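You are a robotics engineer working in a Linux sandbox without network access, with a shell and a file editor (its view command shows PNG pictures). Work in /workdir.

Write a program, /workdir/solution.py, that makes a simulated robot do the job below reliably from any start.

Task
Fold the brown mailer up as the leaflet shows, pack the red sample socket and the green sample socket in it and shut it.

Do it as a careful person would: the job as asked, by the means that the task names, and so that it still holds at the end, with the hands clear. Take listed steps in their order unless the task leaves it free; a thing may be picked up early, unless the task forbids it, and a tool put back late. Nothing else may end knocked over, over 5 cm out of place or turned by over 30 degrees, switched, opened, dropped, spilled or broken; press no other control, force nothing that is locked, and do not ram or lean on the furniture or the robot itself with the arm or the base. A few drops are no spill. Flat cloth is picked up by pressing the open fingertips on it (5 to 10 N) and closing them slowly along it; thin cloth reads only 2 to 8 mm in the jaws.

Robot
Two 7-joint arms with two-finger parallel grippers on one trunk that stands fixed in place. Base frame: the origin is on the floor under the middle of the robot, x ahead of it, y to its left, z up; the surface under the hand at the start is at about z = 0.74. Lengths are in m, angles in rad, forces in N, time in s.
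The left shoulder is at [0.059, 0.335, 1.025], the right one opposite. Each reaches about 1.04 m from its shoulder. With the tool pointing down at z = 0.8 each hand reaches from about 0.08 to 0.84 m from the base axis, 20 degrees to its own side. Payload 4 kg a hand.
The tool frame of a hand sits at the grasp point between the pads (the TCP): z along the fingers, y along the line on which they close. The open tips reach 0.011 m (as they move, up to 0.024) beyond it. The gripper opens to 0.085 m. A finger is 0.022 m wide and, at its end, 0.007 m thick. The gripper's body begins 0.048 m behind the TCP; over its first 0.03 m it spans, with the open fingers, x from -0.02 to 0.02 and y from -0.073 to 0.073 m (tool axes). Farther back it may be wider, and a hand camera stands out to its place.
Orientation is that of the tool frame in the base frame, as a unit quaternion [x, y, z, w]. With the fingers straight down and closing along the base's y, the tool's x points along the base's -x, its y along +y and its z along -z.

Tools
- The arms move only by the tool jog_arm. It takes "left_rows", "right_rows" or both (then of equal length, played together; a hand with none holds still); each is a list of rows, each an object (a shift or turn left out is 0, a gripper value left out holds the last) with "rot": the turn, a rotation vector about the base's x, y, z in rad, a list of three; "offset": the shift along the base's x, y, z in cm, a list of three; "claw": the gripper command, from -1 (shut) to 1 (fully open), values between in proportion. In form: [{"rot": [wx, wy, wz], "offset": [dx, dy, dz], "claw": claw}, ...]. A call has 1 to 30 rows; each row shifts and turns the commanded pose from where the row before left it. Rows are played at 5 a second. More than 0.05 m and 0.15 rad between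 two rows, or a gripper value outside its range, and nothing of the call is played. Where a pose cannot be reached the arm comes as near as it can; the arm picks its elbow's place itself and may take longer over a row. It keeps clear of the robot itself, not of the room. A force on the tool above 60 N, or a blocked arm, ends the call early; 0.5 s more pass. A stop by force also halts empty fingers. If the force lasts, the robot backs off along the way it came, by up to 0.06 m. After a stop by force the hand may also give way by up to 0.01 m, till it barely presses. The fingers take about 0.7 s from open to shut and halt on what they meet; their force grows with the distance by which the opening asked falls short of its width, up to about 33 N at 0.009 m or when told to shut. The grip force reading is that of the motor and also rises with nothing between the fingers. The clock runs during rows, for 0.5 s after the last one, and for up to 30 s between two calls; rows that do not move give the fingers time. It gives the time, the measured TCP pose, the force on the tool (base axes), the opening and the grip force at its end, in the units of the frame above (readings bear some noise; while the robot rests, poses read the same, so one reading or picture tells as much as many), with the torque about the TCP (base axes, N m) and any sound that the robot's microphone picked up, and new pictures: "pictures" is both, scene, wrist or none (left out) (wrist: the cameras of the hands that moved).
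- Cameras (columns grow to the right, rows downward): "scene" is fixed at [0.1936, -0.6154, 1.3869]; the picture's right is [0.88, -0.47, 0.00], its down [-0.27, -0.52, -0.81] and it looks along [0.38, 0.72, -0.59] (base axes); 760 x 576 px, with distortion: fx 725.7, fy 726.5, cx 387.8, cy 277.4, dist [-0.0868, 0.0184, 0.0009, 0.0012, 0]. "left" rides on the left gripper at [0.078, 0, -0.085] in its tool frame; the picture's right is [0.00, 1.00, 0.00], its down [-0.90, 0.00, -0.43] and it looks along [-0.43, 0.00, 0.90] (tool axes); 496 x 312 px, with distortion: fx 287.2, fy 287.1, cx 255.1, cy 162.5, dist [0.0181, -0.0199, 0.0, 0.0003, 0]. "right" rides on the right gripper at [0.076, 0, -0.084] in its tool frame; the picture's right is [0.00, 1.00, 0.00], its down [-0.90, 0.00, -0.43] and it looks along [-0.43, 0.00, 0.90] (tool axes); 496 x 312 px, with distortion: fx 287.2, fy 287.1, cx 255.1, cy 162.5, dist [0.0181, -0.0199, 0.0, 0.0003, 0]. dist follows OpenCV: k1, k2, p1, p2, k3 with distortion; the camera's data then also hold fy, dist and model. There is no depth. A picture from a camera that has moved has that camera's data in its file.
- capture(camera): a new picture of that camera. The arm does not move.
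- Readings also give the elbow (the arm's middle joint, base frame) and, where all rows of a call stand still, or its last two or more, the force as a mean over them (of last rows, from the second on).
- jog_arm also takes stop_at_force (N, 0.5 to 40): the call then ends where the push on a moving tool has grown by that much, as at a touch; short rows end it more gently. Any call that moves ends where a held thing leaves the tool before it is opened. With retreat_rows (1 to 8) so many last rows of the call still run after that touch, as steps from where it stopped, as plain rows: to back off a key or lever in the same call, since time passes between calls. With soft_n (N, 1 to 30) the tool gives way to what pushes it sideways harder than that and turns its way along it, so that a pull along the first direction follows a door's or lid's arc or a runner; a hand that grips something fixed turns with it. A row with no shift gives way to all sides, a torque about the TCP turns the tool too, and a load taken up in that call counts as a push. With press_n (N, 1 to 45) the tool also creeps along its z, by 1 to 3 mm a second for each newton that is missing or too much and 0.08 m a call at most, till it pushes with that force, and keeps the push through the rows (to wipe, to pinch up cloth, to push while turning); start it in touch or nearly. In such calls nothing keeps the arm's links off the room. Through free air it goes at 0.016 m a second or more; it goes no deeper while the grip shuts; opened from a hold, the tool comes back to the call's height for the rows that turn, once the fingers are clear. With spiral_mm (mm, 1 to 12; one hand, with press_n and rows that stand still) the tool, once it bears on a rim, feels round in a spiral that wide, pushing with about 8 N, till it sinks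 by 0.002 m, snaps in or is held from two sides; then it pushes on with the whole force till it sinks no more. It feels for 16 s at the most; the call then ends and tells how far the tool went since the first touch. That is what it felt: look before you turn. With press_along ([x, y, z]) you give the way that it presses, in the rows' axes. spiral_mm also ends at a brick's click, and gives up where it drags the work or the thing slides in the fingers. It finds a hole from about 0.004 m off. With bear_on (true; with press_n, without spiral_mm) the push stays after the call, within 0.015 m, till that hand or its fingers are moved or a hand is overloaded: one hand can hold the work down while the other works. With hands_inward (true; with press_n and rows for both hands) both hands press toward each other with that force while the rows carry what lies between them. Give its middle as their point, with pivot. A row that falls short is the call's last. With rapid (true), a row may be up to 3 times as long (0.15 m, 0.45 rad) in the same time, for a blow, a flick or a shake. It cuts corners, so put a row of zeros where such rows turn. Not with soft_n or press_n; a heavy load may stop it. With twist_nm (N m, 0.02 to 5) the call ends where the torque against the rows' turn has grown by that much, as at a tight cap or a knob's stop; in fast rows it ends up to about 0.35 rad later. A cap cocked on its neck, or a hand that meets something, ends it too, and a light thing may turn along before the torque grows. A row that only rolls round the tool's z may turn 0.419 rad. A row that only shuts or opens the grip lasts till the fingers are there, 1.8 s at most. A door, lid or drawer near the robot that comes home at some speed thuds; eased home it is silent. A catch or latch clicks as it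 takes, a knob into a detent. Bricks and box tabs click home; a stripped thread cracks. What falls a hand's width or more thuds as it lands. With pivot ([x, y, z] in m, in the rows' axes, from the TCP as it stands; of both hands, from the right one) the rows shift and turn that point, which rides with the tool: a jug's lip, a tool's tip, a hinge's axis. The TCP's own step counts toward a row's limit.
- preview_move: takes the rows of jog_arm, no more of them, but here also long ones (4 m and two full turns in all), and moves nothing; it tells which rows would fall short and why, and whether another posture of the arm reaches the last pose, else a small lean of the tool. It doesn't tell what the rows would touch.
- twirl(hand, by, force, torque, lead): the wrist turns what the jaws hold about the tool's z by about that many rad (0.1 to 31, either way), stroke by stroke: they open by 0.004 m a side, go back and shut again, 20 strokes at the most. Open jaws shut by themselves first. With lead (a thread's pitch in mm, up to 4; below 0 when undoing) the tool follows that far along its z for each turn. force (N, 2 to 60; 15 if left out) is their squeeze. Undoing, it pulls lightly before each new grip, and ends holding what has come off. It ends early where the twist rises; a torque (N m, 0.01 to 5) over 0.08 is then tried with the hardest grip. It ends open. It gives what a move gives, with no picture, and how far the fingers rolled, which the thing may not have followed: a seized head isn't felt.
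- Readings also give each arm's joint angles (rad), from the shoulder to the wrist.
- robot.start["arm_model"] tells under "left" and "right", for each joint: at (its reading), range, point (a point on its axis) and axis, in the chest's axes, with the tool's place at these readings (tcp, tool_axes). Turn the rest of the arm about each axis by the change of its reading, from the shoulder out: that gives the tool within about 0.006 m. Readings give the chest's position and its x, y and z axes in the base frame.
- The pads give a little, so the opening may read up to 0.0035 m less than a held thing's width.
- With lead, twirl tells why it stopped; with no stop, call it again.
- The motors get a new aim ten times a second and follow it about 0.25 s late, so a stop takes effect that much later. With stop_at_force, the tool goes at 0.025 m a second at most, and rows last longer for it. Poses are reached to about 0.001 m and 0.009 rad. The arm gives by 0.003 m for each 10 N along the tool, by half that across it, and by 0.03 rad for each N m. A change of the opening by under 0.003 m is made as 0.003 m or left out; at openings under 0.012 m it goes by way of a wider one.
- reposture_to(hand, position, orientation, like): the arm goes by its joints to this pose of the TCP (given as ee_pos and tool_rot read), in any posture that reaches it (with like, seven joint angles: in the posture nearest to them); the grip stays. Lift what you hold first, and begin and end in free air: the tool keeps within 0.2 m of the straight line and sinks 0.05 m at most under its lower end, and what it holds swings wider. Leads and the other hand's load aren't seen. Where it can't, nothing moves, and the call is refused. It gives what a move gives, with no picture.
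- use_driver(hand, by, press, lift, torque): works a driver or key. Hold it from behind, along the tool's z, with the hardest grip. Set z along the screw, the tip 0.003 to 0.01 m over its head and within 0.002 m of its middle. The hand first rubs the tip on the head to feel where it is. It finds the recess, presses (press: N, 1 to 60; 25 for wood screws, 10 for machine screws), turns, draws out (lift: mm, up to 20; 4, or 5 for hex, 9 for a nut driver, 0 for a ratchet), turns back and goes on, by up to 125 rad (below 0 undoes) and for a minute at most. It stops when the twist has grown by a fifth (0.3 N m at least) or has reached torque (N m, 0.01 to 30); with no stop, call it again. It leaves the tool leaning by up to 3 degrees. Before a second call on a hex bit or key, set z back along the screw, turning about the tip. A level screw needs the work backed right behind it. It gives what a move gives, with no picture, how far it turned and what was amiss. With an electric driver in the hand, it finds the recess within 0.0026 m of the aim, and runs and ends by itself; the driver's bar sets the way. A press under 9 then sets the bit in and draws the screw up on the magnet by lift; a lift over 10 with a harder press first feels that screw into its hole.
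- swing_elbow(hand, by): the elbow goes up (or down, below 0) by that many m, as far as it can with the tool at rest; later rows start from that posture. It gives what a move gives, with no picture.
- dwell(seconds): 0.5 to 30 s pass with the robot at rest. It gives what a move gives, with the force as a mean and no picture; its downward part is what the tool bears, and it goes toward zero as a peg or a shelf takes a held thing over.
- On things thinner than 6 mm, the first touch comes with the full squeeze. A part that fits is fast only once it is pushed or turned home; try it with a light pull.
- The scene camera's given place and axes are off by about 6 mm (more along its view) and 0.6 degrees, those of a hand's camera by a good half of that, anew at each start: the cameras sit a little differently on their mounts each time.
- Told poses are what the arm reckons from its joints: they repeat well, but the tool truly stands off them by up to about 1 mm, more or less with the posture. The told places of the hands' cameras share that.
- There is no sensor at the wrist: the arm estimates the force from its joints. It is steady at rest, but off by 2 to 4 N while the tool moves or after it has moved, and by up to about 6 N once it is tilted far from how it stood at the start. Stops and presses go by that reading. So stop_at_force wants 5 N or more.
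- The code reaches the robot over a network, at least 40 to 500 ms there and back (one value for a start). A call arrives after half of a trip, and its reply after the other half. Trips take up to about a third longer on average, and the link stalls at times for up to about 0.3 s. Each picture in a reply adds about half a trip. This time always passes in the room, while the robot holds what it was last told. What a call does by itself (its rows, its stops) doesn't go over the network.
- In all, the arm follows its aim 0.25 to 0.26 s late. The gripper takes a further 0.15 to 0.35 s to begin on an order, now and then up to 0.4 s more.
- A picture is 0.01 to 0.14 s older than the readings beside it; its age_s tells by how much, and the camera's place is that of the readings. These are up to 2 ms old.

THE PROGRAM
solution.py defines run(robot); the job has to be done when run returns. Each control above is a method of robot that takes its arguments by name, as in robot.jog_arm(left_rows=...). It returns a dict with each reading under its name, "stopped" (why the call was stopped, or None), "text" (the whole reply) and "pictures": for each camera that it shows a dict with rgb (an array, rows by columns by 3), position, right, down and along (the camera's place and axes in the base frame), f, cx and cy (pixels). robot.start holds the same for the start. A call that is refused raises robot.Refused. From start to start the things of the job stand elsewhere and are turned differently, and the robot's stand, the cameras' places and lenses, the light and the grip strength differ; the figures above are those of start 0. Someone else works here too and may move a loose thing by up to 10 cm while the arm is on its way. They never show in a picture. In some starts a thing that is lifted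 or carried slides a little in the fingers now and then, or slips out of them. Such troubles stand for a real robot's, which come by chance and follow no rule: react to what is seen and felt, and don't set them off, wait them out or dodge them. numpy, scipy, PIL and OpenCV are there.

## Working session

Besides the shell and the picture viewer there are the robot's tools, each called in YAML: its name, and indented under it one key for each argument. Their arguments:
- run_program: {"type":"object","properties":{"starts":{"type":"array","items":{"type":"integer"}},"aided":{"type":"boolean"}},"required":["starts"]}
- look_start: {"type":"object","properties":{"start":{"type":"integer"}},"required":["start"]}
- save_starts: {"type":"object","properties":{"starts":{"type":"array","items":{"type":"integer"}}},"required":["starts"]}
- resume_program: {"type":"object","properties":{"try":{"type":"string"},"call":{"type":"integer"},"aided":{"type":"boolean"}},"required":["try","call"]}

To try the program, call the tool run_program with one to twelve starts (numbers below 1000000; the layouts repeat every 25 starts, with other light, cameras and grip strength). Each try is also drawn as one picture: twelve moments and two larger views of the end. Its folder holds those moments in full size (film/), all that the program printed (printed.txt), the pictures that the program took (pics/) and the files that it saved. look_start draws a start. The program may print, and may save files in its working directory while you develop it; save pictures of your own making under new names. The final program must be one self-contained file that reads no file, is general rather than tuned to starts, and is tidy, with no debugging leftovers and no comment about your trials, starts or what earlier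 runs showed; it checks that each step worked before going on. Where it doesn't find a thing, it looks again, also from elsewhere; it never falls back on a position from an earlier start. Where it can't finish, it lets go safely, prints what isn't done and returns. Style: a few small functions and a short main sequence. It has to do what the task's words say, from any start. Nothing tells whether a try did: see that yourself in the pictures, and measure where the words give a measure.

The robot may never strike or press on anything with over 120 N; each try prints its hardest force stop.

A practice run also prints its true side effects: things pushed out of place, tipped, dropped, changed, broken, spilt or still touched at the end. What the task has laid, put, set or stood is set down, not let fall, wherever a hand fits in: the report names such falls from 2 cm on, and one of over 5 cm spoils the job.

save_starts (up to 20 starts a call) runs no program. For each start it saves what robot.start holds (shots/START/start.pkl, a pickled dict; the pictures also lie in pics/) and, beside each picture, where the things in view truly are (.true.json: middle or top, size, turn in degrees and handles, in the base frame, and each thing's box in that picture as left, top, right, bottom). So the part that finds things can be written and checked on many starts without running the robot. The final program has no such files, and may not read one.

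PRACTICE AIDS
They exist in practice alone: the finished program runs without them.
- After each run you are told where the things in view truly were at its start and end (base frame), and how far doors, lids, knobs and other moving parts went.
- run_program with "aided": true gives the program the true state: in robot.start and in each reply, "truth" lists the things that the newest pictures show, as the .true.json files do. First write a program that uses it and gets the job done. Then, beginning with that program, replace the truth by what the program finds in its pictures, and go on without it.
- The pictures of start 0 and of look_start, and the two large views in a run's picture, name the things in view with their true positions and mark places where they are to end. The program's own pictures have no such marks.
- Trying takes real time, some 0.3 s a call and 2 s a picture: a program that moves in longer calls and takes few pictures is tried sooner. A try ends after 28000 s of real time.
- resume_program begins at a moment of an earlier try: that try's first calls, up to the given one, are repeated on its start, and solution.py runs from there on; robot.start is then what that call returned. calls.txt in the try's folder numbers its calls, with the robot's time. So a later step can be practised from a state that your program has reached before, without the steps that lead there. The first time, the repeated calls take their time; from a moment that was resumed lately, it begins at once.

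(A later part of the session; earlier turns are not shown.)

run_program:
  starts: [318,324,343,368,326,328,329,335,336,339,345,347]

```text
start 318: the program ran to its end; ended at 1013 s after 448 calls; force stops 0; side effects: none; picture: runs/071_start318/film.png
truly, at the start (base frame, m): brown mailer middle [0.303, 0.088, 0.741], turned -101.0 degrees; red sample socket middle [0.468, 0.349, 0.768], turned 77.0 degrees; green sample socket middle [0.575, -0.112, 0.768], turned -12.0 degrees; caged glass middle [0.413, -0.245, 0.794], turned 0.0 degrees; lantern leaflet middle [0.677, -0.41, 0.873], turned -90.0 degrees; socket lid middle [0.464, 0.35, 0.794], turned to -0.0 degrees (shut 0.0, open 115.0); socket lid middle [0.576, -0.108, 0.794], turned to -0.0 degrees (shut 0.0, open 115.0); new bulb middle [0.263, -0.385, 0.781], turned -90.0 degrees; blackened bulb middle [0.263, -0.445, 0.781], turned -90.0 degrees; thumb nut middle [0.263, -0.285, 0.747], turned -90.0 degrees; bulb holder middle [0.263, -0.415, 0.75], turned -90.0 degrees; yellow plug middle [0.394, 0.492, 0.746], turned 90.0 degrees; thumb nut middle [0.263, -0.225, 0.747], turned -90.0 degrees; scrap tray middle [0.378, -0.58, 0.757], turned -90.0 degrees; green plug middle [0.342, 0.492, 0.746], turned 90.0 degrees; brown mailer right lid wing middle [0.453, -0.052, 0.741], turned to 0.0 degrees (shut 90.0, open 0.0)
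truly, at the end (base frame, m): brown mailer left wall top middle [0.422, 0.177, 0.81], turned to 91.9 degrees (shut 90.0, open 0.0); brown mailer right wall top middle [0.423, -0.004, 0.811], turned to 87.1 degrees (shut 90.0, open 0.0); brown mailer left lid wing middle [0.424, 0.167, 0.783], turned to 93.7 degrees (shut 90.0, open 0.0); brown mailer right lid wing middle [0.424, 0.006, 0.783], turned to 92.7 degrees (shut 90.0, open 0.0); brown mailer left outer wall middle [0.422, 0.18, 0.776], turned to 89.6 degrees (shut 90.0, open 0.0); brown mailer right outer wall middle [0.423, -0.007, 0.776], turned to 89.6 degrees (shut 90.0, open 0.0); brown mailer right inner wall middle [0.423, 0.0, 0.777], turned to 92.3 degrees (shut 90.0, open 0.0); brown mailer left inner wall middle [0.422, 0.173, 0.776], turned to 87.5 degrees (shut 90.0, open 0.0); brown mailer lid middle [0.423, 0.086, 0.808], turned to 91.4 degrees (shut 90.0, open 0.0); brown mailer front wall middle [0.368, 0.086, 0.776], turned to 89.3 degrees (shut 90.0, open 0.0); brown mailer tuck flap middle [0.371, 0.086, 0.775], turned to 88.2 degrees (shut 90.0, open 0.0); brown mailer back wall middle [0.476, 0.087, 0.776], turned to 91.1 degrees (shut 90.0, open 0.0); caged glass middle [0.413, -0.245, 0.794], turned 0.0 degrees; thumb nut middle [0.263, -0.225, 0.747], turned -90.0 degrees; yellow plug middle [0.394, 0.492, 0.746], turned 90.0 degrees; green plug middle [0.342, 0.492, 0.746], turned 90.0 degrees
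truly, parts that move: socket lid turns from 0 (shut) to 115 (open) degrees: -0 at the start, -0 to -0 on the way, -0 at the end; socket lid turns from 0 (shut) to 115 (open) degrees: -0 at the start, -0 to -0 on the way, -0 at the end; brown mailer right lid wing turns from 90 (shut) to 0 (open) degrees: 0 at the start, -0.1 to 168.5 on the way, 92.7 at the end; brown mailer left back ear turns from 90 (shut) to 0 (open) degrees: 0 at the start, -31 to 147.8 on the way, 89.5 at the end; brown mailer left lid wing turns from 90 (shut) to 0 (open) degrees: 0 at the start, -0.2 to 172 on the way, 93.7 at the end; brown mailer left wall top turns from 90 (shut) to 0 (open) degrees: 0 at the start, -0.1 to 94.3 on the way, 91.9 at the end; brown mailer left inner wall turns from 90 (shut) to 0 (open) degrees: 0 at the start, 0 to 109.9 on the way, 87.5 at the end; brown mailer left outer wall turns from 90 (shut) to 0 (open) degrees: -0 at the start, -0.1 to 90.4 on the way, 89.6 at the end
The mailer is folded, packed and shut.

start 324: the program ran to its end; ended at 907 s after 396 calls; force stops 0; side effects: none; picture: runs/071_start324/film.png
truly, at the start (base frame, m): brown mailer middle [0.41, 0.03, 0.741], turned -66.0 degrees; red sample socket middle [0.681, 0.275, 0.768], turned -104.0 degrees; brown mailer inside top [0.413, 0.031, 0.743], turned -66.0 degrees; green sample socket middle [0.634, -0.188, 0.768], turned 23.0 degrees; socket lid middle [0.633, -0.184, 0.794], turned to -0.0 degrees (shut 0.0, open 115.0); brown mailer right inner wall middle [0.494, -0.155, 0.741], turned to 0.0 degrees (shut 90.0, open 0.0); brown mailer right wall top middle [0.478, -0.122, 0.741], turned to 0.0 degrees (shut 90.0, open 0.0); brown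 mailer right outer wall middle [0.463, -0.087, 0.741], turned to -0.0 degrees (shut 90.0, open 0.0); caged glass middle [0.513, -0.295, 0.794], turned 0.0 degrees; brown mailer right back ear middle [0.536, -0.038, 0.741], turned to 0.0 degrees (shut 90.0, open 0.0); brown mailer right front ear middle [0.377, -0.11, 0.741], turned to -0.0 degrees (shut 90.0, open 0.0); brown mailer right lid wing middle [0.614, 0.004, 0.741], turned to 0.0 degrees (shut 90.0, open 0.0); brown mailer left lid wing middle [0.525, 0.2, 0.741], turned to 0.0 degrees (shut 90.0, open 0.0); brown mailer left back ear middle [0.442, 0.169, 0.741], turned to 0.0 degrees (shut 90.0, open 0.0); brown mailer back wall middle [0.491, 0.066, 0.741], turned to -0.0 degrees (shut 90.0, open 0.0); socket lid middle [0.685, 0.274, 0.794], turned to -0.0 degrees (shut 0.0, open 115.0)
truly, at the end (base frame, m): brown mailer right wall top middle [0.411, -0.057, 0.81], turned to 92.4 degrees (shut 90.0, open 0.0); brown mailer left wall top middle [0.417, 0.124, 0.811], turned to 88.8 degrees (shut 90.0, open 0.0); brown mailer right lid wing middle [0.413, -0.047, 0.783], turned to 93.8 degrees (shut 90.0, open 0.0); brown mailer left lid wing middle [0.419, 0.114, 0.783], turned to 93.2 degrees (shut 90.0, open 0.0); brown mailer right outer wall middle [0.41, -0.06, 0.776], turned to 89.6 degrees (shut 90.0, open 0.0); brown mailer left outer wall middle [0.418, 0.127, 0.776], turned to 89.6 degrees (shut 90.0, open 0.0); brown mailer right inner wall middle [0.411, -0.053, 0.776], turned to 87.0 degrees (shut 90.0, open 0.0); brown mailer left inner wall middle [0.417, 0.12, 0.777], turned to 90.6 degrees (shut 90.0, open 0.0); brown mailer lid middle [0.414, 0.033, 0.808], turned to 91.4 degrees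 (shut 90.0, open 0.0); brown mailer front wall middle [0.36, 0.035, 0.776], turned to 89.2 degrees (shut 90.0, open 0.0); brown mailer tuck flap middle [0.363, 0.035, 0.775], turned to 88.2 degrees (shut 90.0, open 0.0); brown mailer back wall middle [0.467, 0.031, 0.776], turned to 91.1 degrees (shut 90.0, open 0.0); thumb nut middle [0.363, -0.275, 0.747], turned -90.0 degrees; caged glass middle [0.513, -0.295, 0.794], turned 0.0 degrees; red plug middle [0.39, 0.442, 0.746], turned 90.0 degrees; green plug middle [0.442, 0.442, 0.746], turned 90.0 degrees
truly, parts that move: socket lid turns from 0 (shut) to 115 (open) degrees: -0 at the start, -0 to -0 on the way, -0 at the end; brown mailer right inner wall turns from 90 (shut) to 0 (open) degrees: 0 at the start, 0 to 109.4 on the way, 87 at the end; brown mailer right wall top turns from 90 (shut) to 0 (open) degrees: 0 at the start, -0.7 to 98.1 on the way, 92.4 at the end; brown mailer right outer wall turns from 90 (shut) to 0 (open) degrees: -0 at the start, -0.1 to 90.4 on the way, 89.6 at the end; brown mailer right back ear turns from 90 (shut) to 0 (open) degrees: 0 at the start, -27.8 to 145.9 on the way, 89.5 at the end; brown mailer right front ear turns from 90 (shut) to 0 (open) degrees: -0 at the start, -27.9 to 147.1 on the way, 89.5 at the end; brown mailer right lid wing turns from 90 (shut) to 0 (open) degrees: 0 at the start, -1.5 to 169.4 on the way, 93.8 at the end; brown mailer left lid wing turns from 90 (shut) to 0 (open) degrees: 0 at the start, -0.3 to 168.7 on the way, 93.2 at the end
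The mailer is folded, packed and shut.

start 343: the program ran to its end; ended at 1055 s after 413 calls; force stops 0; side effects: none; picture: runs/071_start343/film.png
truly, at the start (base frame, m): brown mailer middle [0.303, 0.088, 0.741], turned -101.0 degrees; red sample socket middle [0.468, 0.349, 0.768], turned 77.0 degrees; brown mailer inside top [0.307, 0.087, 0.743], turned -101.0 degrees; green sample socket middle [0.575, -0.112, 0.768], turned -12.0 degrees; caged glass middle [0.413, -0.245, 0.794], turned 0.0 degrees; socket lid middle [0.464, 0.35, 0.794], turned to -0.0 degrees (shut 0.0, open 115.0); lantern leaflet middle [0.677, -0.41, 0.873], turned -90.0 degrees; yellow plug middle [0.394, 0.492, 0.746], turned 90.0 degrees; socket lid middle [0.576, -0.108, 0.794], turned to -0.0 degrees (shut 0.0, open 115.0); green plug middle [0.342, 0.492, 0.746], turned 90.0 degrees; brown mailer left inner wall middle [0.343, 0.287, 0.741], turned to 0.0 degrees (shut 90.0, open 0.0); brown mailer left wall top middle [0.336, 0.251, 0.741], turned to 0.0 degrees (shut 90.0, open 0.0); scrap tray middle [0.378, -0.58, 0.757], turned -90.0 degrees; brown mailer left back ear middle [0.411, 0.182, 0.741], turned to 0.0 degrees (shut 90.0, open 0.0); brown mailer left outer wall middle [0.328, 0.213, 0.741], turned to -0.0 degrees (shut 90.0, open 0.0); brown mailer right lid wing middle [0.453, -0.052, 0.741], turned to 0.0 degrees (shut 90.0, open 0.0)
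truly, at the end (base frame, m): brown mailer left wall top middle [0.417, 0.182, 0.81], turned to 92.4 degrees (shut 90.0, open 0.0); brown mailer right wall top middle [0.417, 0.001, 0.811], turned to 89.3 degrees (shut 90.0, open 0.0); brown mailer left lid wing middle [0.419, 0.172, 0.783], turned to 93.4 degrees (shut 90.0, open 0.0); brown mailer right lid wing middle [0.419, 0.011, 0.783], turned to 93.1 degrees (shut 90.0, open 0.0); brown mailer left outer wall middle [0.417, 0.185, 0.776], turned to 89.6 degrees (shut 90.0, open 0.0); brown mailer right outer wall middle [0.417, -0.002, 0.776], turned to 89.6 degrees (shut 90.0, open 0.0); brown mailer left inner wall middle [0.417, 0.178, 0.776], turned to 87.0 degrees (shut 90.0, open 0.0); brown mailer right inner wall middle [0.417, 0.005, 0.777], turned to 90.1 degrees (shut 90.0, open 0.0); brown mailer lid middle [0.418, 0.092, 0.808], turned to 91.4 degrees (shut 90.0, open 0.0); brown mailer front wall middle [0.363, 0.092, 0.776], turned to 89.3 degrees (shut 90.0, open 0.0); brown mailer tuck flap middle [0.366, 0.092, 0.775], turned to 88.2 degrees (shut 90.0, open 0.0); brown mailer back wall middle [0.471, 0.091, 0.776], turned to 91.1 degrees (shut 90.0, open 0.0); caged glass middle [0.413, -0.245, 0.794], turned 0.0 degrees; thumb nut middle [0.263, -0.225, 0.747], turned -90.0 degrees; yellow plug middle [0.394, 0.492, 0.746], turned 90.0 degrees; green plug middle [0.342, 0.492, 0.746], turned 90.0 degrees
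truly, parts that move: socket lid turns from 0 (shut) to 115 (open) degrees: -0 at the start, -0 to -0 on the way, -0 at the end; socket lid turns from 0 (shut) to 115 (open) degrees: -0 at the start, -0 to -0 on the way, -0 at the end; brown mailer left inner wall turns from 90 (shut) to 0 (open) degrees: 0 at the start, 0 to 109 on the way, 87 at the end; brown mailer left wall top turns from 90 (shut) to 0 (open) degrees: 0 at the start, 0 to 98.2 on the way, 92.4 at the end; brown mailer left back ear turns from 90 (shut) to 0 (open) degrees: 0 at the start, -31.8 to 145.7 on the way, 89.5 at the end; brown mailer left outer wall turns from 90 (shut) to 0 (open) degrees: -0 at the start, -0.1 to 90.3 on the way, 89.6 at the end; brown mailer right lid wing turns from 90 (shut) to 0 (open) degrees: 0 at the start, -1.4 to 167.9 on the way, 93.1 at the end; brown mailer right back ear turns from 90 (shut) to 0 (open) degrees: 0 at the start, -31.8 to 146.3 on the way, 89.5 at the end
The mailer is folded, packed and shut.

start 368: the program ran to its end; ended at 1111 s after 459 calls; force stops 0; side effects: none; picture: runs/071_start368/film.png
truly, at the start (base frame, m): brown mailer middle [0.303, 0.088, 0.741], turned -101.0 degrees; red sample socket middle [0.468, 0.349, 0.768], turned 77.0 degrees; brown mailer inside top [0.307, 0.087, 0.743], turned -101.0 degrees; green sample socket middle [0.575, -0.112, 0.768], turned -12.0 degrees; socket lid middle [0.464, 0.35, 0.794], turned to -0.0 degrees (shut 0.0, open 115.0); caged glass middle [0.413, -0.245, 0.794], turned 0.0 degrees; lantern leaflet middle [0.677, -0.41, 0.873], turned -90.0 degrees; yellow plug middle [0.394, 0.492, 0.746], turned 90.0 degrees; brown mailer left inner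 wall middle [0.343, 0.287, 0.741], turned to 0.0 degrees (shut 90.0, open 0.0); socket lid middle [0.576, -0.108, 0.794], turned to -0.0 degrees (shut 0.0, open 115.0); green plug middle [0.342, 0.492, 0.746], turned 90.0 degrees; brown mailer left wall top middle [0.336, 0.251, 0.741], turned to 0.0 degrees (shut 90.0, open 0.0); brown mailer left back ear middle [0.411, 0.182, 0.741], turned to 0.0 degrees (shut 90.0, open 0.0); brown mailer left lid wing middle [0.496, 0.159, 0.741], turned to 0.0 degrees (shut 90.0, open 0.0); red plug middle [0.29, 0.492, 0.746], turned 90.0 degrees; brown mailer left outer wall middle [0.328, 0.213, 0.741], turned to -0.0 degrees (shut 90.0, open 0.0)
truly, at the end (base frame, m): brown mailer left wall top middle [0.424, 0.18, 0.81], turned to 91.8 degrees (shut 90.0, open 0.0); brown mailer right wall top middle [0.421, 0.0, 0.81], turned to 90.7 degrees (shut 90.0, open 0.0); brown mailer left lid wing middle [0.426, 0.17, 0.783], turned to 93.9 degrees (shut 90.0, open 0.0); brown mailer right lid wing middle [0.423, 0.009, 0.783], turned to 93.1 degrees (shut 90.0, open 0.0); brown mailer left outer wall middle [0.424, 0.183, 0.776], turned to 89.6 degrees (shut 90.0, open 0.0); brown mailer right outer wall middle [0.421, -0.004, 0.776], turned to 89.6 degrees (shut 90.0, open 0.0); brown mailer left inner wall middle [0.424, 0.176, 0.776], turned to 87.6 degrees (shut 90.0, open 0.0); brown mailer right inner wall middle [0.421, 0.004, 0.776], turned to 88.7 degrees (shut 90.0, open 0.0); brown mailer left front ear middle [0.394, 0.181, 0.775], turned to 89.5 degrees (shut 90.0, open 0.0); brown mailer lid middle [0.423, 0.09, 0.808], turned to 91.4 degrees (shut 90.0, open 0.0); brown mailer front wall middle [0.368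, 0.091, 0.776], turned to 89.3 degrees (shut 90.0, open 0.0); brown mailer tuck flap middle [0.371, 0.091, 0.775], turned to 88.2 degrees (shut 90.0, open 0.0); brown mailer back wall middle [0.476, 0.089, 0.776], turned to 91.1 degrees (shut 90.0, open 0.0); caged glass middle [0.413, -0.245, 0.794], turned 0.0 degrees; thumb nut middle [0.263, -0.225, 0.747], turned -90.0 degrees; yellow plug middle [0.394, 0.492, 0.746], turned 90.0 degrees
truly, parts that move: socket lid turns from 0 (shut) to 115 (open) degrees: -0 at the start, -0 to -0 on the way, -0 at the end; brown mailer left inner wall turns from 90 (shut) to 0 (open) degrees: 0 at the start, 0 to 109.8 on the way, 87.6 at the end; socket lid turns from 0 (shut) to 115 (open) degrees: -0 at the start, -0 to -0 on the way, -0 at the end; brown mailer left wall top turns from 90 (shut) to 0 (open) degrees: 0 at the start, 0 to 95 on the way, 91.8 at the end; brown mailer left back ear turns from 90 (shut) to 0 (open) degrees: 0 at the start, -34.2 to 148.3 on the way, 89.5 at the end; brown mailer left lid wing turns from 90 (shut) to 0 (open) degrees: 0 at the start, -1.2 to 169.7 on the way, 93.9 at the end; brown mailer left outer wall turns from 90 (shut) to 0 (open) degrees: -0 at the start, -0.1 to 90.3 on the way, 89.6 at the end; brown mailer right lid wing turns from 90 (shut) to 0 (open) degrees: 0 at the start, -0.1 to 169.1 on the way, 93.1 at the end
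The mailer is folded, packed and shut.

start 326: the program ran to its end; ended at 823 s after 349 calls; force stops 0; side effects: none; picture: runs/071_start326/film.png
truly, at the start (base frame, m): brown mailer middle [0.349, 0.032, 0.741], turned -97.0 degrees; red sample socket middle [0.615, 0.235, 0.768], turned -149.0 degrees; brown mailer inside top [0.353, 0.031, 0.743], turned -97.0 degrees; green sample socket middle [0.591, -0.215, 0.768], turned -58.0 degrees; socket lid middle [0.618, 0.231, 0.794], turned to -0.0 degrees (shut 0.0, open 115.0); socket lid middle [0.595, -0.213, 0.794], turned to -0.0 degrees (shut 0.0, open 115.0); brown mailer left back ear middle [0.449, 0.135, 0.741], turned to 0.0 degrees (shut 90.0, open 0.0); brown mailer left lid wing middle [0.536, 0.118, 0.741], turned to 0.0 degrees (shut 90.0, open 0.0); brown mailer left inner wall middle [0.373, 0.233, 0.741], turned to 0.0 degrees (shut 90.0, open 0.0); caged glass middle [0.463, -0.345, 0.794], turned 0.0 degrees; brown mailer left wall top middle [0.369, 0.196, 0.741], turned to 0.0 degrees (shut 90.0, open 0.0); brown mailer left outer wall middle [0.364, 0.159, 0.741], turned to -0.0 degrees (shut 90.0, open 0.0); yellow plug middle [0.444, 0.392, 0.746], turned 90.0 degrees; green plug middle [0.392, 0.392, 0.746], turned 90.0 degrees; brown mailer right lid wing middle [0.51, -0.096, 0.741], turned to 0.0 degrees (shut 90.0, open 0.0); brown mailer back wall middle [0.437, 0.021, 0.741], turned to -0.0 degrees (shut 90.0, open 0.0)
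truly, at the end (base frame, m): brown mailer right wall top middle [0.406, -0.061, 0.81], turned to 92.3 degrees (shut 90.0, open 0.0); brown mailer left wall top middle [0.421, 0.119, 0.81], turned to 92.1 degrees (shut 90.0, open 0.0); brown mailer right lid wing middle [0.408, -0.051, 0.783], turned to 93.1 degrees (shut 90.0, open 0.0); brown mailer left lid wing middle [0.422, 0.11, 0.783], turned to 93.0 degrees (shut 90.0, open 0.0); brown mailer right outer wall middle [0.406, -0.064, 0.776], turned to 89.6 degrees (shut 90.0, open 0.0); brown mailer left outer wall middle [0.421, 0.123, 0.776], turned to 89.6 degrees (shut 90.0, open 0.0); brown mailer right inner wall middle [0.406, -0.057, 0.776], turned to 87.1 degrees (shut 90.0, open 0.0); brown mailer left inner wall middle [0.42, 0.115, 0.776], turned to 87.3 degrees (shut 90.0, open 0.0); brown mailer lid middle [0.414, 0.029, 0.808], turned to 91.4 degrees (shut 90.0, open 0.0); brown mailer front wall middle [0.359, 0.034, 0.776], turned to 89.3 degrees (shut 90.0, open 0.0); brown mailer tuck flap middle [0.362, 0.034, 0.775], turned to 88.2 degrees (shut 90.0, open 0.0); brown mailer back wall middle [0.466, 0.025, 0.776], turned to 91.1 degrees (shut 90.0, open 0.0); caged glass middle [0.463, -0.345, 0.794], turned 0.0 degrees; green plug middle [0.392, 0.392, 0.746], turned 90.0 degrees; yellow plug middle [0.444, 0.392, 0.746], turned 90.0 degrees; thumb nut middle [0.313, -0.325, 0.747], turned -90.0 degrees
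truly, parts that move: socket lid turns from 0 (shut) to 115 (open) degrees: -0 at the start, -0 to -0 on the way, -0 at the end; socket lid turns from 0 (shut) to 115 (open) degrees: -0 at the start, -0 to -0 on the way, -0 at the end; brown mailer left back ear turns from 90 (shut) to 0 (open) degrees: 0 at the start, -28.1 to 146.9 on the way, 89.5 at the end; brown mailer left lid wing turns from 90 (shut) to 0 (open) degrees: 0 at the start, -0.8 to 169.1 on the way, 93 at the end; brown mailer left inner wall turns from 90 (shut) to 0 (open) degrees: 0 at the start, 0 to 109.2 on the way, 87.3 at the end; brown mailer left wall top turns from 90 (shut) to 0 (open) degrees: 0 at the start, -0.6 to 97.8 on the way, 92.1 at the end; brown mailer left outer wall turns from 90 (shut) to 0 (open) degrees: -0 at the start, -0 to 90.3 on the way, 89.6 at the end; brown mailer right lid wing turns from 90 (shut) to 0 (open) degrees: 0 at the start, -1.2 to 168.6 on the way, 93.1 at the end
The mailer is folded, packed and shut.

start 328: the program ran to its end; ended at 1034 s after 438 calls; force stops 0; side effects: none; picture: runs/071_start328/film.png
truly, at the start (base frame, m): brown mailer middle [0.367, 0.206, 0.741], turned -68.0 degrees; red sample socket middle [0.582, 0.404, 0.768], turned 105.0 degrees; brown mailer inside top [0.371, 0.207, 0.743], turned -68.0 degrees; green sample socket middle [0.469, -0.099, 0.768], turned -56.0 degrees; socket lid middle [0.473, -0.097, 0.794], turned to -0.0 degrees (shut 0.0, open 115.0); brown mailer right inner wall middle [0.444, 0.018, 0.741], turned to -0.0 degrees (shut 90.0, open 0.0); brown mailer right wall top middle [0.43, 0.052, 0.741], turned to -0.0 degrees (shut 90.0, open 0.0); brown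 mailer right front ear middle [0.33, 0.067, 0.741], turned to -0.0 degrees (shut 90.0, open 0.0); brown mailer right outer wall middle [0.416, 0.087, 0.741], turned to 0.0 degrees (shut 90.0, open 0.0); socket lid middle [0.578, 0.403, 0.794], turned to -0.0 degrees (shut 0.0, open 115.0); brown mailer right back ear middle [0.491, 0.134, 0.741], turned to 0.0 degrees (shut 90.0, open 0.0); brown mailer front wall middle [0.285, 0.172, 0.741], turned to 0.0 degrees (shut 90.0, open 0.0); caged glass middle [0.413, -0.245, 0.794], turned 0.0 degrees; yellow plug middle [0.394, 0.492, 0.746], turned 90.0 degrees; brown mailer left lid wing middle [0.488, 0.372, 0.741], turned to 0.0 degrees (shut 90.0, open 0.0); brown mailer left back ear middle [0.404, 0.344, 0.741], turned to 0.0 degrees (shut 90.0, open 0.0)
truly, at the end (base frame, m): brown mailer left wall top middle [0.421, 0.184, 0.81], turned to 92.2 degrees (shut 90.0, open 0.0); brown mailer right wall top middle [0.418, 0.004, 0.811], turned to 89.8 degrees (shut 90.0, open 0.0); brown mailer left lid wing middle [0.423, 0.174, 0.783], turned to 93.4 degrees (shut 90.0, open 0.0); brown mailer right lid wing middle [0.42, 0.013, 0.783], turned to 93.4 degrees (shut 90.0, open 0.0); brown mailer left outer wall middle [0.421, 0.187, 0.776], turned to 89.6 degrees (shut 90.0, open 0.0); brown mailer right outer wall middle [0.418, 0.0, 0.776], turned to 89.6 degrees (shut 90.0, open 0.0); brown mailer left inner wall middle [0.421, 0.18, 0.776], turned to 87.2 degrees (shut 90.0, open 0.0); brown mailer right inner wall middle [0.418, 0.008, 0.777], turned to 89.6 degrees (shut 90.0, open 0.0); brown mailer lid middle [0.42, 0.094, 0.808], turned to 91.4 degrees (shut 90.0, open 0.0); brown mailer front wall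 middle [0.365, 0.095, 0.776], turned to 89.3 degrees (shut 90.0, open 0.0); brown mailer tuck flap middle [0.368, 0.095, 0.775], turned to 88.2 degrees (shut 90.0, open 0.0); brown mailer back wall middle [0.473, 0.093, 0.776], turned to 91.1 degrees (shut 90.0, open 0.0); caged glass middle [0.413, -0.245, 0.794], turned 0.0 degrees; thumb nut middle [0.263, -0.225, 0.747], turned -90.0 degrees; yellow plug middle [0.394, 0.492, 0.746], turned 90.0 degrees; green plug middle [0.342, 0.492, 0.746], turned 90.0 degrees
truly, parts that move: socket lid turns from 0 (shut) to 115 (open) degrees: -0 at the start, -0 to -0 on the way, -0 at the end; brown mailer right inner wall turns from 90 (shut) to 0 (open) degrees: -0 at the start, -0 to 109.1 on the way, 89.6 at the end; brown mailer right wall top turns from 90 (shut) to 0 (open) degrees: -0 at the start, -0.6 to 98.7 on the way, 89.8 at the end; brown mailer right front ear turns from 90 (shut) to 0 (open) degrees: -0 at the start, -35.9 to 144.4 on the way, 89.5 at the end; brown mailer right outer wall turns from 90 (shut) to 0 (open) degrees: 0 at the start, 0 to 90.4 on the way, 89.6 at the end; socket lid turns from 0 (shut) to 115 (open) degrees: -0 at the start, -0 to -0 on the way, -0 at the end; brown mailer right back ear turns from 90 (shut) to 0 (open) degrees: 0 at the start, -34.2 to 146 on the way, 89.5 at the end; brown mailer front wall turns from 90 (shut) to 0 (open) degrees: 0 at the start, 0 to 149.1 on the way, 89.3 at the end
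The mailer is folded, packed and shut.

start 329: the program ran to its end; ended at 985 s after 395 calls; force stops 0; side effects: none; picture: runs/071_start329/film.png
truly, at the start (base frame, m): brown mailer middle [0.327, 0.096, 0.741], turned -94.0 degrees; red sample socket middle [0.451, 0.312, 0.768], turned 171.0 degrees; brown mailer inside top [0.331, 0.096, 0.743], turned -94.0 degrees; green sample socket middle [0.465, -0.138, 0.768], turned 105.0 degrees; socket lid middle [0.461, -0.139, 0.794], turned to -0.0 degrees (shut 0.0, open 115.0); socket lid middle [0.45, 0.308, 0.794], turned to -0.0 degrees (shut 0.0, open 115.0); yellow plug middle [0.394, 0.442, 0.746], turned 90.0 degrees; brown mailer right lid wing middle [0.494, -0.023, 0.741], turned to 0.0 degrees (shut 90.0, open 0.0); brown mailer right back ear middle [0.406, -0.023, 0.741], turned to 0.0 degrees (shut 90.0, open 0.0); green plug middle [0.342, 0.442, 0.746], turned 90.0 degrees; brown mailer right wall top middle [0.316, -0.069, 0.741], turned to 0.0 degrees (shut 90.0, open 0.0); caged glass middle [0.413, -0.295, 0.794], turned 0.0 degrees; brown mailer right inner wall middle [0.313, -0.106, 0.741], turned to 0.0 degrees (shut 90.0, open 0.0); brown mailer right outer wall middle [0.318, -0.031, 0.741], turned to -0.0 degrees (shut 90.0, open 0.0); brown mailer left inner wall middle [0.34, 0.299, 0.741], turned to 0.0 degrees (shut 90.0, open 0.0); brown mailer lid middle [0.502, 0.085, 0.741], turned to -0.0 degrees (shut 90.0, open 0.0)
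truly, at the end (base frame, m): brown mailer right wall top middle [0.414, 0.005, 0.811], turned to 87.8 degrees (shut 90.0, open 0.0); brown mailer left wall top middle [0.419, 0.186, 0.81], turned to 92.2 degrees (shut 90.0, open 0.0); brown mailer right lid wing middle [0.416, 0.015, 0.783], turned to 93.0 degrees (shut 90.0, open 0.0); brown mailer left lid wing middle [0.42, 0.176, 0.783], turned to 93.5 degrees (shut 90.0, open 0.0); brown mailer right outer wall middle [0.414, 0.002, 0.776], turned to 89.6 degrees (shut 90.0, open 0.0); brown mailer left outer wall middle [0.419, 0.189, 0.776], turned to 89.6 degrees (shut 90.0, open 0.0); brown mailer right inner wall middle [0.414, 0.009, 0.777], turned to 91.6 degrees (shut 90.0, open 0.0); brown mailer left inner wall middle [0.419, 0.182, 0.776], turned to 87.2 degrees (shut 90.0, open 0.0); brown mailer lid middle [0.417, 0.096, 0.808], turned to 91.4 degrees (shut 90.0, open 0.0); brown mailer front wall middle [0.362, 0.097, 0.776], turned to 89.2 degrees (shut 90.0, open 0.0); brown mailer tuck flap middle [0.365, 0.097, 0.775], turned to 88.2 degrees (shut 90.0, open 0.0); brown mailer back wall middle [0.47, 0.094, 0.776], turned to 91.1 degrees (shut 90.0, open 0.0); yellow plug middle [0.394, 0.442, 0.746], turned 90.0 degrees; caged glass middle [0.413, -0.295, 0.794], turned 0.0 degrees; green plug middle [0.342, 0.442, 0.746], turned 90.0 degrees; red plug middle [0.29, 0.442, 0.746], turned 90.0 degrees
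truly, parts that move: socket lid turns from 0 (shut) to 115 (open) degrees: -0 at the start, -0 to -0 on the way, -0 at the end; socket lid turns from 0 (shut) to 115 (open) degrees: -0 at the start, -0 to -0 on the way, -0 at the end; brown mailer right lid wing turns from 90 (shut) to 0 (open) degrees: 0 at the start, -1.2 to 168.3 on the way, 93 at the end; brown mailer right back ear turns from 90 (shut) to 0 (open) degrees: 0 at the start, -31.7 to 144.6 on the way, 89.5 at the end; brown mailer right wall top turns from 90 (shut) to 0 (open) degrees: 0 at the start, -0.7 to 98.1 on the way, 87.8 at the end; brown mailer right inner wall turns from 90 (shut) to 0 (open) degrees: 0 at the start, 0 to 109.1 on the way, 91.6 at the end; brown mailer right outer wall turns from 90 (shut) to 0 (open) degrees: -0 at the start, -0 to 90.4 on the way, 89.6 at the end; brown mailer left inner wall turns from 90 (shut) to 0 (open) degrees: 0 at the start, 0 to 109.5 on the way, 87.2 at the end
The mailer is folded, packed and shut.

start 335: the program ran to its end; ended at 814 s after 356 calls; force stops 0; side effects: none; picture: runs/071_start335/film.png
truly, at the start (base frame, m): brown mailer middle [0.467, -0.087, 0.741], turned -88.0 degrees; red sample socket middle [0.593, 0.155, 0.768], turned -105.0 degrees; brown mailer inside top [0.471, -0.087, 0.743], turned -88.0 degrees; green sample socket middle [0.74, -0.304, 0.768], turned -26.0 degrees; socket lid middle [0.597, 0.154, 0.794], turned to -0.0 degrees (shut 0.0, open 115.0); brown mailer left inner wall middle [0.462, 0.116, 0.741], turned to 0.0 degrees (shut 90.0, open 0.0); brown mailer right wall top middle [0.472, -0.253, 0.741], turned to 0.0 degrees (shut 90.0, open 0.0); brown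 mailer right inner wall middle [0.473, -0.29, 0.741], turned to 0.0 degrees (shut 90.0, open 0.0); brown mailer left wall top middle [0.463, 0.079, 0.741], turned to 0.0 degrees (shut 90.0, open 0.0); brown mailer right outer wall middle [0.471, -0.215, 0.741], turned to -0.0 degrees (shut 90.0, open 0.0); caged glass middle [0.513, -0.445, 0.794], turned 0.0 degrees; brown mailer left outer wall middle [0.464, 0.041, 0.741], turned to -0.0 degrees (shut 90.0, open 0.0); brown mailer right front ear middle [0.383, -0.203, 0.741], turned to -0.0 degrees (shut 90.0, open 0.0); brown mailer right back ear middle [0.557, -0.198, 0.741], turned to 0.0 degrees (shut 90.0, open 0.0); brown mailer left front ear middle [0.377, 0.025, 0.741], turned to -0.0 degrees (shut 90.0, open 0.0); green plug middle [0.442, 0.292, 0.746], turned 90.0 degrees
truly, at the end (base frame, m): brown mailer left wall top middle [0.483, 0.004, 0.811], turned to 86.9 degrees (shut 90.0, open 0.0); brown mailer right wall top middle [0.481, -0.176, 0.81], turned to 91.4 degrees (shut 90.0, open 0.0); brown mailer left lid wing middle [0.484, -0.006, 0.783], turned to 93.5 degrees (shut 90.0, open 0.0); brown mailer right lid wing middle [0.483, -0.167, 0.783], turned to 92.1 degrees (shut 90.0, open 0.0); brown mailer left outer wall middle [0.483, 0.007, 0.776], turned to 89.6 degrees (shut 90.0, open 0.0); brown mailer right outer wall middle [0.481, -0.18, 0.776], turned to 89.6 degrees (shut 90.0, open 0.0); brown mailer left inner wall middle [0.483, 0.0, 0.777], turned to 92.5 degrees (shut 90.0, open 0.0); brown mailer right inner wall middle [0.481, -0.172, 0.776], turned to 88.0 degrees (shut 90.0, open 0.0); brown mailer lid middle [0.482, -0.086, 0.808], turned to 91.4 degrees (shut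 90.0, open 0.0); brown mailer front wall middle [0.427, -0.086, 0.776], turned to 89.3 degrees (shut 90.0, open 0.0); brown mailer tuck flap middle [0.43, -0.086, 0.775], turned to 88.2 degrees (shut 90.0, open 0.0); brown mailer back wall middle [0.535, -0.087, 0.776], turned to 91.1 degrees (shut 90.0, open 0.0); caged glass middle [0.513, -0.445, 0.794], turned 0.0 degrees; thumb nut middle [0.363, -0.425, 0.747], turned -90.0 degrees; yellow plug middle [0.494, 0.292, 0.746], turned 90.0 degrees; green plug middle [0.442, 0.292, 0.746], turned 90.0 degrees
truly, parts that move: socket lid turns from 0 (shut) to 115 (open) degrees: -0 at the start, -0 to -0 on the way, -0 at the end; brown mailer left inner wall turns from 90 (shut) to 0 (open) degrees: 0 at the start, 0 to 109.6 on the way, 92.5 at the end; brown mailer right wall top turns from 90 (shut) to 0 (open) degrees: 0 at the start, 0 to 98 on the way, 91.4 at the end; brown mailer right inner wall turns from 90 (shut) to 0 (open) degrees: 0 at the start, 0 to 110.1 on the way, 88 at the end; brown mailer left wall top turns from 90 (shut) to 0 (open) degrees: 0 at the start, -0.7 to 94.4 on the way, 86.9 at the end; brown mailer right outer wall turns from 90 (shut) to 0 (open) degrees: -0 at the start, -0 to 90.4 on the way, 89.6 at the end; brown mailer left outer wall turns from 90 (shut) to 0 (open) degrees: -0 at the start, -0 to 90.4 on the way, 89.6 at the end; brown mailer right front ear turns from 90 (shut) to 0 (open) degrees: -0 at the start, -28.4 to 144.5 on the way, 89.5 at the end
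A step broke off: stopped in row 6 (left hand): the held thing left the tool; the commanded pose is now the measured one
The mailer is folded, packed and shut.

start 336: the program ran to its end; ended at 951 s after 398 calls; force stops 0; side effects: none; picture: runs/071_start336/film.png
truly, at the start (base frame, m): brown mailer middle [0.325, 0.025, 0.741], turned -79.0 degrees; red sample socket middle [0.602, 0.233, 0.768], turned 128.0 degrees; brown mailer inside top [0.329, 0.026, 0.743], turned -79.0 degrees; green sample socket middle [0.528, -0.239, 0.768], turned 135.0 degrees; socket lid middle [0.525, -0.242, 0.794], turned to -0.0 degrees (shut 0.0, open 115.0); socket lid middle [0.599, 0.23, 0.794], turned to -0.0 degrees (shut 0.0, open 115.0); brown mailer right inner wall middle [0.365, -0.174, 0.741], turned to 0.0 degrees (shut 90.0, open 0.0); brown mailer right back ear middle [0.433, -0.07, 0.741], turned to 0.0 degrees (shut 90.0, open 0.0); brown mailer right lid wing middle [0.518, -0.047, 0.741], turned to 0.0 degrees (shut 90.0, open 0.0); brown mailer right wall top middle [0.357, -0.138, 0.741], turned to 0.0 degrees (shut 90.0, open 0.0); caged glass middle [0.413, -0.395, 0.794], turned 0.0 degrees; brown mailer right outer wall middle [0.35, -0.101, 0.741], turned to -0.0 degrees (shut 90.0, open 0.0); mailer leaflet middle [0.749, -0.086, 0.873], turned -97.0 degrees; brown mailer left lid wing middle [0.476, 0.164, 0.741], turned to 0.0 degrees (shut 90.0, open 0.0); brown mailer left back ear middle [0.389, 0.154, 0.741], turned to 0.0 degrees (shut 90.0, open 0.0); brown mailer lid middle [0.497, 0.059, 0.741], turned to -0.0 degrees (shut 90.0, open 0.0)
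truly, at the end (base frame, m): brown mailer right wall top middle [0.415, -0.066, 0.811], turned to 90.3 degrees (shut 90.0, open 0.0); brown mailer left wall top middle [0.424, 0.115, 0.81], turned to 90.7 degrees (shut 90.0, open 0.0); brown mailer right lid wing middle [0.417, -0.055, 0.783], turned to 96.7 degrees (shut 90.0, open 0.0); brown mailer left lid wing middle [0.426, 0.104, 0.783], turned to 95.4 degrees (shut 90.0, open 0.0); brown mailer right outer wall middle [0.415, -0.069, 0.776], turned to 89.6 degrees (shut 90.0, open 0.0); brown mailer left outer wall middle [0.425, 0.118, 0.776], turned to 89.6 degrees (shut 90.0, open 0.0); brown mailer right inner wall middle [0.415, -0.062, 0.777], turned to 89.1 degrees (shut 90.0, open 0.0); brown mailer left inner wall middle [0.424, 0.111, 0.776], turned to 88.7 degrees (shut 90.0, open 0.0); brown mailer lid middle [0.42, 0.024, 0.808], turned to 91.4 degrees (shut 90.0, open 0.0); brown mailer front wall middle [0.365, 0.027, 0.776], turned to 89.3 degrees (shut 90.0, open 0.0); brown mailer tuck flap middle [0.368, 0.027, 0.775], turned to 88.2 degrees (shut 90.0, open 0.0); brown mailer back wall middle [0.473, 0.022, 0.776], turned to 91.1 degrees (shut 90.0, open 0.0); yellow plug middle [0.394, 0.342, 0.746], turned 90.0 degrees; green plug middle [0.342, 0.342, 0.746], turned 90.0 degrees; red plug middle [0.29, 0.342, 0.746], turned 90.0 degrees; caged glass middle [0.413, -0.395, 0.794], turned 0.0 degrees
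truly, parts that move: socket lid turns from 0 (shut) to 115 (open) degrees: -0 at the start, -0 to -0 on the way, -0 at the end; socket lid turns from 0 (shut) to 115 (open) degrees: -0 at the start, -0 to -0 on the way, -0 at the end; brown mailer right inner wall turns from 90 (shut) to 0 (open) degrees: 0 at the start, 0 to 109 on the way, 89.1 at the end; brown mailer right back ear turns from 90 (shut) to 0 (open) degrees: 0 at the start, -28.4 to 147.3 on the way, 89.5 at the end; brown mailer right lid wing turns from 90 (shut) to 0 (open) degrees: 0 at the start, -1.4 to 172 on the way, 96.7 at the end; brown mailer right wall top turns from 90 (shut) to 0 (open) degrees: 0 at the start, -0.7 to 98 on the way, 90.3 at the end; brown mailer right outer wall turns from 90 (shut) to 0 (open) degrees: -0 at the start, -0 to 90.4 on the way, 89.6 at the end; brown mailer left lid wing turns from 90 (shut) to 0 (open) degrees: 0 at the start, -0.5 to 172 on the way, 95.4 at the end
The mailer is folded, packed and shut.

start 339: the program ran to its end; ended at 831 s after 370 calls; force stops 0; side effects: none; picture: runs/071_start339/film.png
truly, at the start (base frame, m): brown mailer middle [0.432, 0.062, 0.741], turned -118.0 degrees; red sample socket middle [0.755, 0.141, 0.768], turned 104.0 degrees; brown mailer inside top [0.435, 0.06, 0.743], turned -118.0 degrees; green sample socket middle [0.616, -0.241, 0.768], turned -99.0 degrees; brown mailer left wall top middle [0.511, 0.208, 0.741], turned to 0.0 degrees (shut 90.0, open 0.0); brown mailer left outer wall middle [0.493, 0.175, 0.741], turned to -0.0 degrees (shut 90.0, open 0.0); brown mailer left inner wall middle [0.528, 0.241, 0.741], turned to 0.0 degrees (shut 90.0, open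 0.0); socket lid middle [0.62, -0.241, 0.794], turned to -0.0 degrees (shut 0.0, open 115.0); brown mailer left front ear middle [0.409, 0.204, 0.741], turned to -0.0 degrees (shut 90.0, open 0.0); brown mailer left back ear middle [0.562, 0.121, 0.741], turned to 0.0 degrees (shut 90.0, open 0.0); yellow plug middle [0.494, 0.342, 0.746], turned 90.0 degrees; green plug middle [0.442, 0.342, 0.746], turned 90.0 degrees; brown mailer right lid wing middle [0.534, -0.116, 0.741], turned to 0.0 degrees (shut 90.0, open 0.0); brown mailer right back ear middle [0.454, -0.079, 0.741], turned to 0.0 degrees (shut 90.0, open 0.0); brown mailer front wall middle [0.354, 0.104, 0.741], turned to 0.0 degrees (shut 90.0, open 0.0); brown mailer back wall middle [0.51, 0.02, 0.741], turned to -0.0 degrees (shut 90.0, open 0.0)
truly, at the end (base frame, m): brown mailer left wall top middle [0.45, 0.147, 0.811], turned to 89.8 degrees (shut 90.0, open 0.0); brown mailer right wall top middle [0.426, -0.032, 0.811], turned to 88.6 degrees (shut 90.0, open 0.0); brown mailer left lid wing middle [0.451, 0.137, 0.783], turned to 93.1 degrees (shut 90.0, open 0.0); brown mailer right lid wing middle [0.429, -0.023, 0.783], turned to 93.5 degrees (shut 90.0, open 0.0); brown mailer left outer wall middle [0.451, 0.15, 0.776], turned to 89.6 degrees (shut 90.0, open 0.0); brown mailer left inner wall middle [0.45, 0.143, 0.777], turned to 89.6 degrees (shut 90.0, open 0.0); brown mailer right outer wall middle [0.425, -0.035, 0.776], turned to 89.6 degrees (shut 90.0, open 0.0); brown mailer right inner wall middle [0.426, -0.028, 0.777], turned to 90.8 degrees (shut 90.0, open 0.0); brown mailer lid middle [0.438, 0.057, 0.808], turned to 91.4 degrees (shut 90.0, open 0.0); brown mailer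 front wall middle [0.384, 0.065, 0.776], turned to 89.3 degrees (shut 90.0, open 0.0); brown mailer tuck flap middle [0.387, 0.064, 0.775], turned to 88.2 degrees (shut 90.0, open 0.0); brown mailer back wall middle [0.491, 0.05, 0.776], turned to 91.1 degrees (shut 90.0, open 0.0); green plug middle [0.442, 0.342, 0.746], turned 90.0 degrees; yellow plug middle [0.494, 0.342, 0.746], turned 90.0 degrees; red plug middle [0.39, 0.342, 0.746], turned 90.0 degrees; blue plug middle [0.338, 0.342, 0.746], turned 90.0 degrees
truly, parts that move: brown mailer left wall top turns from 90 (shut) to 0 (open) degrees: 0 at the start, -0.6 to 94.6 on the way, 89.8 at the end; brown mailer left outer wall turns from 90 (shut) to 0 (open) degrees: -0 at the start, -0 to 90.3 on the way, 89.6 at the end; brown mailer left inner wall turns from 90 (shut) to 0 (open) degrees: 0 at the start, -0.1 to 110.2 on the way, 89.6 at the end; socket lid turns from 0 (shut) to 115 (open) degrees: -0 at the start, -0 to -0 on the way, -0 at the end; brown mailer left front ear turns from 90 (shut) to 0 (open) degrees: -0 at the start, -27.9 to 144.3 on the way, 89.5 at the end; brown mailer left back ear turns from 90 (shut) to 0 (open) degrees: 0 at the start, -31.9 to 146.6 on the way, 89.5 at the end; brown mailer right lid wing turns from 90 (shut) to 0 (open) degrees: 0 at the start, -0.2 to 169.9 on the way, 93.5 at the end; brown mailer right back ear turns from 90 (shut) to 0 (open) degrees: 0 at the start, -31.9 to 144.6 on the way, 89.5 at the end
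The mailer is folded, packed and shut.

start 345: the program ran to its end; ended at 865 s after 383 calls; force stops 0; side effects: none; picture: runs/071_start345/film.png
truly, at the start (base frame, m): brown mailer middle [0.399, 0.031, 0.741], turned -90.0 degrees; red sample socket middle [0.626, 0.312, 0.768], turned 120.0 degrees; brown mailer inside top [0.403, 0.031, 0.743], turned -90.0 degrees; green sample socket middle [0.564, -0.223, 0.768], turned 171.0 degrees; socket lid middle [0.563, -0.227, 0.794], turned to -0.0 degrees (shut 0.0, open 115.0); socket lid middle [0.622, 0.31, 0.794], turned to -0.0 degrees (shut 0.0, open 115.0); brown mailer right back ear middle [0.486, -0.082, 0.741], turned to 0.0 degrees (shut 90.0, open 0.0); brown mailer left inner wall middle [0.398, 0.234, 0.741], turned to 0.0 degrees (shut 90.0, open 0.0); brown mailer right lid wing middle [0.574, -0.076, 0.741], turned to 0.0 degrees (shut 90.0, open 0.0); caged glass middle [0.513, -0.345, 0.794], turned 0.0 degrees; brown mailer left wall top middle [0.398, 0.197, 0.741], turned to 0.0 degrees (shut 90.0, open 0.0); brown mailer left back ear middle [0.486, 0.145, 0.741], turned to 0.0 degrees (shut 90.0, open 0.0); brown mailer right inner wall middle [0.4, -0.172, 0.741], turned to 0.0 degrees (shut 90.0, open 0.0); brown mailer right wall top middle [0.4, -0.135, 0.741], turned to 0.0 degrees (shut 90.0, open 0.0); yellow plug middle [0.494, 0.392, 0.746], turned 90.0 degrees; green plug middle [0.442, 0.392, 0.746], turned 90.0 degrees
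truly, at the end (base frame, m): brown mailer right wall top middle [0.442, -0.058, 0.811], turned to 87.6 degrees (shut 90.0, open 0.0); brown mailer left wall top middle [0.437, 0.122, 0.81], turned to 91.8 degrees (shut 90.0, open 0.0); brown mailer left lid wing middle [0.439, 0.113, 0.783], turned to 92.6 degrees (shut 90.0, open 0.0); brown mailer right lid wing middle [0.443, -0.048, 0.783], turned to 93.7 degrees (shut 90.0, open 0.0); brown mailer left outer wall middle [0.437, 0.126, 0.776], turned to 89.6 degrees (shut 90.0, open 0.0); brown mailer right outer wall middle [0.442, -0.061, 0.776], turned to 89.6 degrees (shut 90.0, open 0.0); brown mailer right inner wall middle [0.442, -0.054, 0.777], turned to 91.8 degrees (shut 90.0, open 0.0); brown mailer left inner wall middle [0.437, 0.119, 0.776], turned to 87.6 degrees (shut 90.0, open 0.0); brown mailer lid middle [0.439, 0.032, 0.808], turned to 91.4 degrees (shut 90.0, open 0.0); brown mailer front wall middle [0.385, 0.031, 0.776], turned to 89.3 degrees (shut 90.0, open 0.0); brown mailer tuck flap middle [0.388, 0.031, 0.775], turned to 88.2 degrees (shut 90.0, open 0.0); brown mailer back wall middle [0.492, 0.034, 0.776], turned to 91.1 degrees (shut 90.0, open 0.0); caged glass middle [0.513, -0.345, 0.794], turned 0.0 degrees; green plug middle [0.442, 0.392, 0.746], turned 90.0 degrees; red plug middle [0.39, 0.392, 0.746], turned 90.0 degrees; thumb nut middle [0.363, -0.325, 0.747], turned -90.0 degrees
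truly, parts that move: socket lid turns from 0 (shut) to 115 (open) degrees: -0 at the start, -0 to -0 on the way, -0 at the end; socket lid turns from 0 (shut) to 115 (open) degrees: -0 at the start, -0 to -0 on the way, -0 at the end; brown mailer right back ear turns from 90 (shut) to 0 (open) degrees: 0 at the start, -28.2 to 148.8 on the way, 89.5 at the end; brown mailer left inner wall turns from 90 (shut) to 0 (open) degrees: 0 at the start, 0 to 108.7 on the way, 87.6 at the end; brown mailer right lid wing turns from 90 (shut) to 0 (open) degrees: 0 at the start, -1.1 to 169 on the way, 93.7 at the end; brown mailer left wall top turns from 90 (shut) to 0 (open) degrees: 0 at the start, -0.1 to 97.2 on the way, 91.8 at the end; brown mailer left back ear turns from 90 (shut) to 0 (open) degrees: 0 at the start, -28.2 to 146.8 on the way, 89.5 at the end; brown mailer right inner wall turns from 90 (shut) to 0 (open) degrees: 0 at the start, 0 to 109.9 on the way, 91.8 at the end
The mailer is folded, packed and shut.

start 347: the program ran to its end; ended at 947 s after 362 calls; force stops 0; side effects: none; picture: runs/071_start347/film.png
truly, at the start (base frame, m): brown mailer middle [0.336, 0.031, 0.741], turned -106.0 degrees; red sample socket middle [0.576, 0.287, 0.768], turned 107.0 degrees; brown mailer inside top [0.34, 0.029, 0.743], turned -106.0 degrees; green sample socket middle [0.57, -0.228, 0.768], turned 159.0 degrees; socket lid middle [0.572, 0.286, 0.794], turned to -0.0 degrees (shut 0.0, open 115.0); brown mailer left back ear middle [0.452, 0.115, 0.741], turned to 0.0 degrees (shut 90.0, open 0.0); socket lid middle [0.568, -0.231, 0.794], turned to -0.0 degrees (shut 0.0, open 115.0); brown mailer left inner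 wall middle [0.394, 0.225, 0.741], turned to 0.0 degrees (shut 90.0, open 0.0); brown mailer left wall top middle [0.383, 0.19, 0.741], turned to 0.0 degrees (shut 90.0, open 0.0); brown mailer left lid wing middle [0.535, 0.084, 0.741], turned to 0.0 degrees (shut 90.0, open 0.0); brown mailer left outer wall middle [0.373, 0.153, 0.741], turned to -0.0 degrees (shut 90.0, open 0.0); brown mailer right lid wing middle [0.474, -0.122, 0.741], turned to 0.0 degrees (shut 90.0, open 0.0); caged glass middle [0.413, -0.345, 0.794], turned 0.0 degrees; brown mailer right back ear middle [0.388, -0.103, 0.741], turned to 0.0 degrees (shut 90.0, open 0.0); mailer leaflet middle [0.765, 0.093, 0.873], turned -89.0 degrees; brown mailer right wall top middle [0.289, -0.129, 0.741], turned to 0.0 degrees (shut 90.0, open 0.0)
truly, at the end (base frame, m): brown mailer left wall top middle [0.415, 0.117, 0.811], turned to 89.0 degrees (shut 90.0, open 0.0); brown mailer right wall top middle [0.411, -0.063, 0.81], turned to 92.3 degrees (shut 90.0, open 0.0); brown mailer right lid wing middle [0.412, -0.053, 0.783], turned to 94.5 degrees (shut 90.0, open 0.0); brown mailer left lid wing middle [0.416, 0.107, 0.783], turned to 94.7 degrees (shut 90.0, open 0.0); brown mailer left outer wall middle [0.415, 0.121, 0.776], turned to 89.6 degrees (shut 90.0, open 0.0); brown mailer right outer wall middle [0.41, -0.066, 0.776], turned to 89.6 degrees (shut 90.0, open 0.0); brown mailer left inner wall middle [0.415, 0.113, 0.777], turned to 90.4 degrees (shut 90.0, open 0.0); brown mailer right inner wall middle [0.411, -0.059, 0.776], turned to 87.1 degrees (shut 90.0, open 0.0); brown mailer lid middle [0.413, 0.027, 0.808], turned to 91.4 degrees (shut 90.0, open 0.0); brown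 mailer front wall middle [0.358, 0.028, 0.776], turned to 89.3 degrees (shut 90.0, open 0.0); brown mailer tuck flap middle [0.361, 0.028, 0.775], turned to 88.2 degrees (shut 90.0, open 0.0); brown mailer back wall middle [0.466, 0.026, 0.776], turned to 91.1 degrees (shut 90.0, open 0.0); caged glass middle [0.413, -0.345, 0.794], turned 0.0 degrees; yellow plug middle [0.394, 0.392, 0.746], turned 90.0 degrees; green plug middle [0.342, 0.392, 0.746], turned 90.0 degrees; red plug middle [0.29, 0.392, 0.746], turned 90.0 degrees
truly, parts that move: socket lid turns from 0 (shut) to 115 (open) degrees: -0 at the start, -0 to -0 on the way, -0 at the end; brown mailer left back ear turns from 90 (shut) to 0 (open) degrees: 0 at the start, -28.2 to 147.2 on the way, 89.5 at the end; socket lid turns from 0 (shut) to 115 (open) degrees: -0 at the start, -0 to -0 on the way, -0 at the end; brown mailer left inner wall turns from 90 (shut) to 0 (open) degrees: 0 at the start, 0 to 109.6 on the way, 90.4 at the end; brown mailer left wall top turns from 90 (shut) to 0 (open) degrees: 0 at the start, -0.7 to 96.7 on the way, 89 at the end; brown mailer left lid wing turns from 90 (shut) to 0 (open) degrees: 0 at the start, -0.1 to 170.8 on the way, 94.7 at the end; brown mailer left outer wall turns from 90 (shut) to 0 (open) degrees: -0 at the start, -0.1 to 90.4 on the way, 89.6 at the end; brown mailer right lid wing turns from 90 (shut) to 0 (open) degrees: 0 at the start, -1.2 to 170.4 on the way, 94.5 at the end
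The mailer is folded, packed and shut.
```

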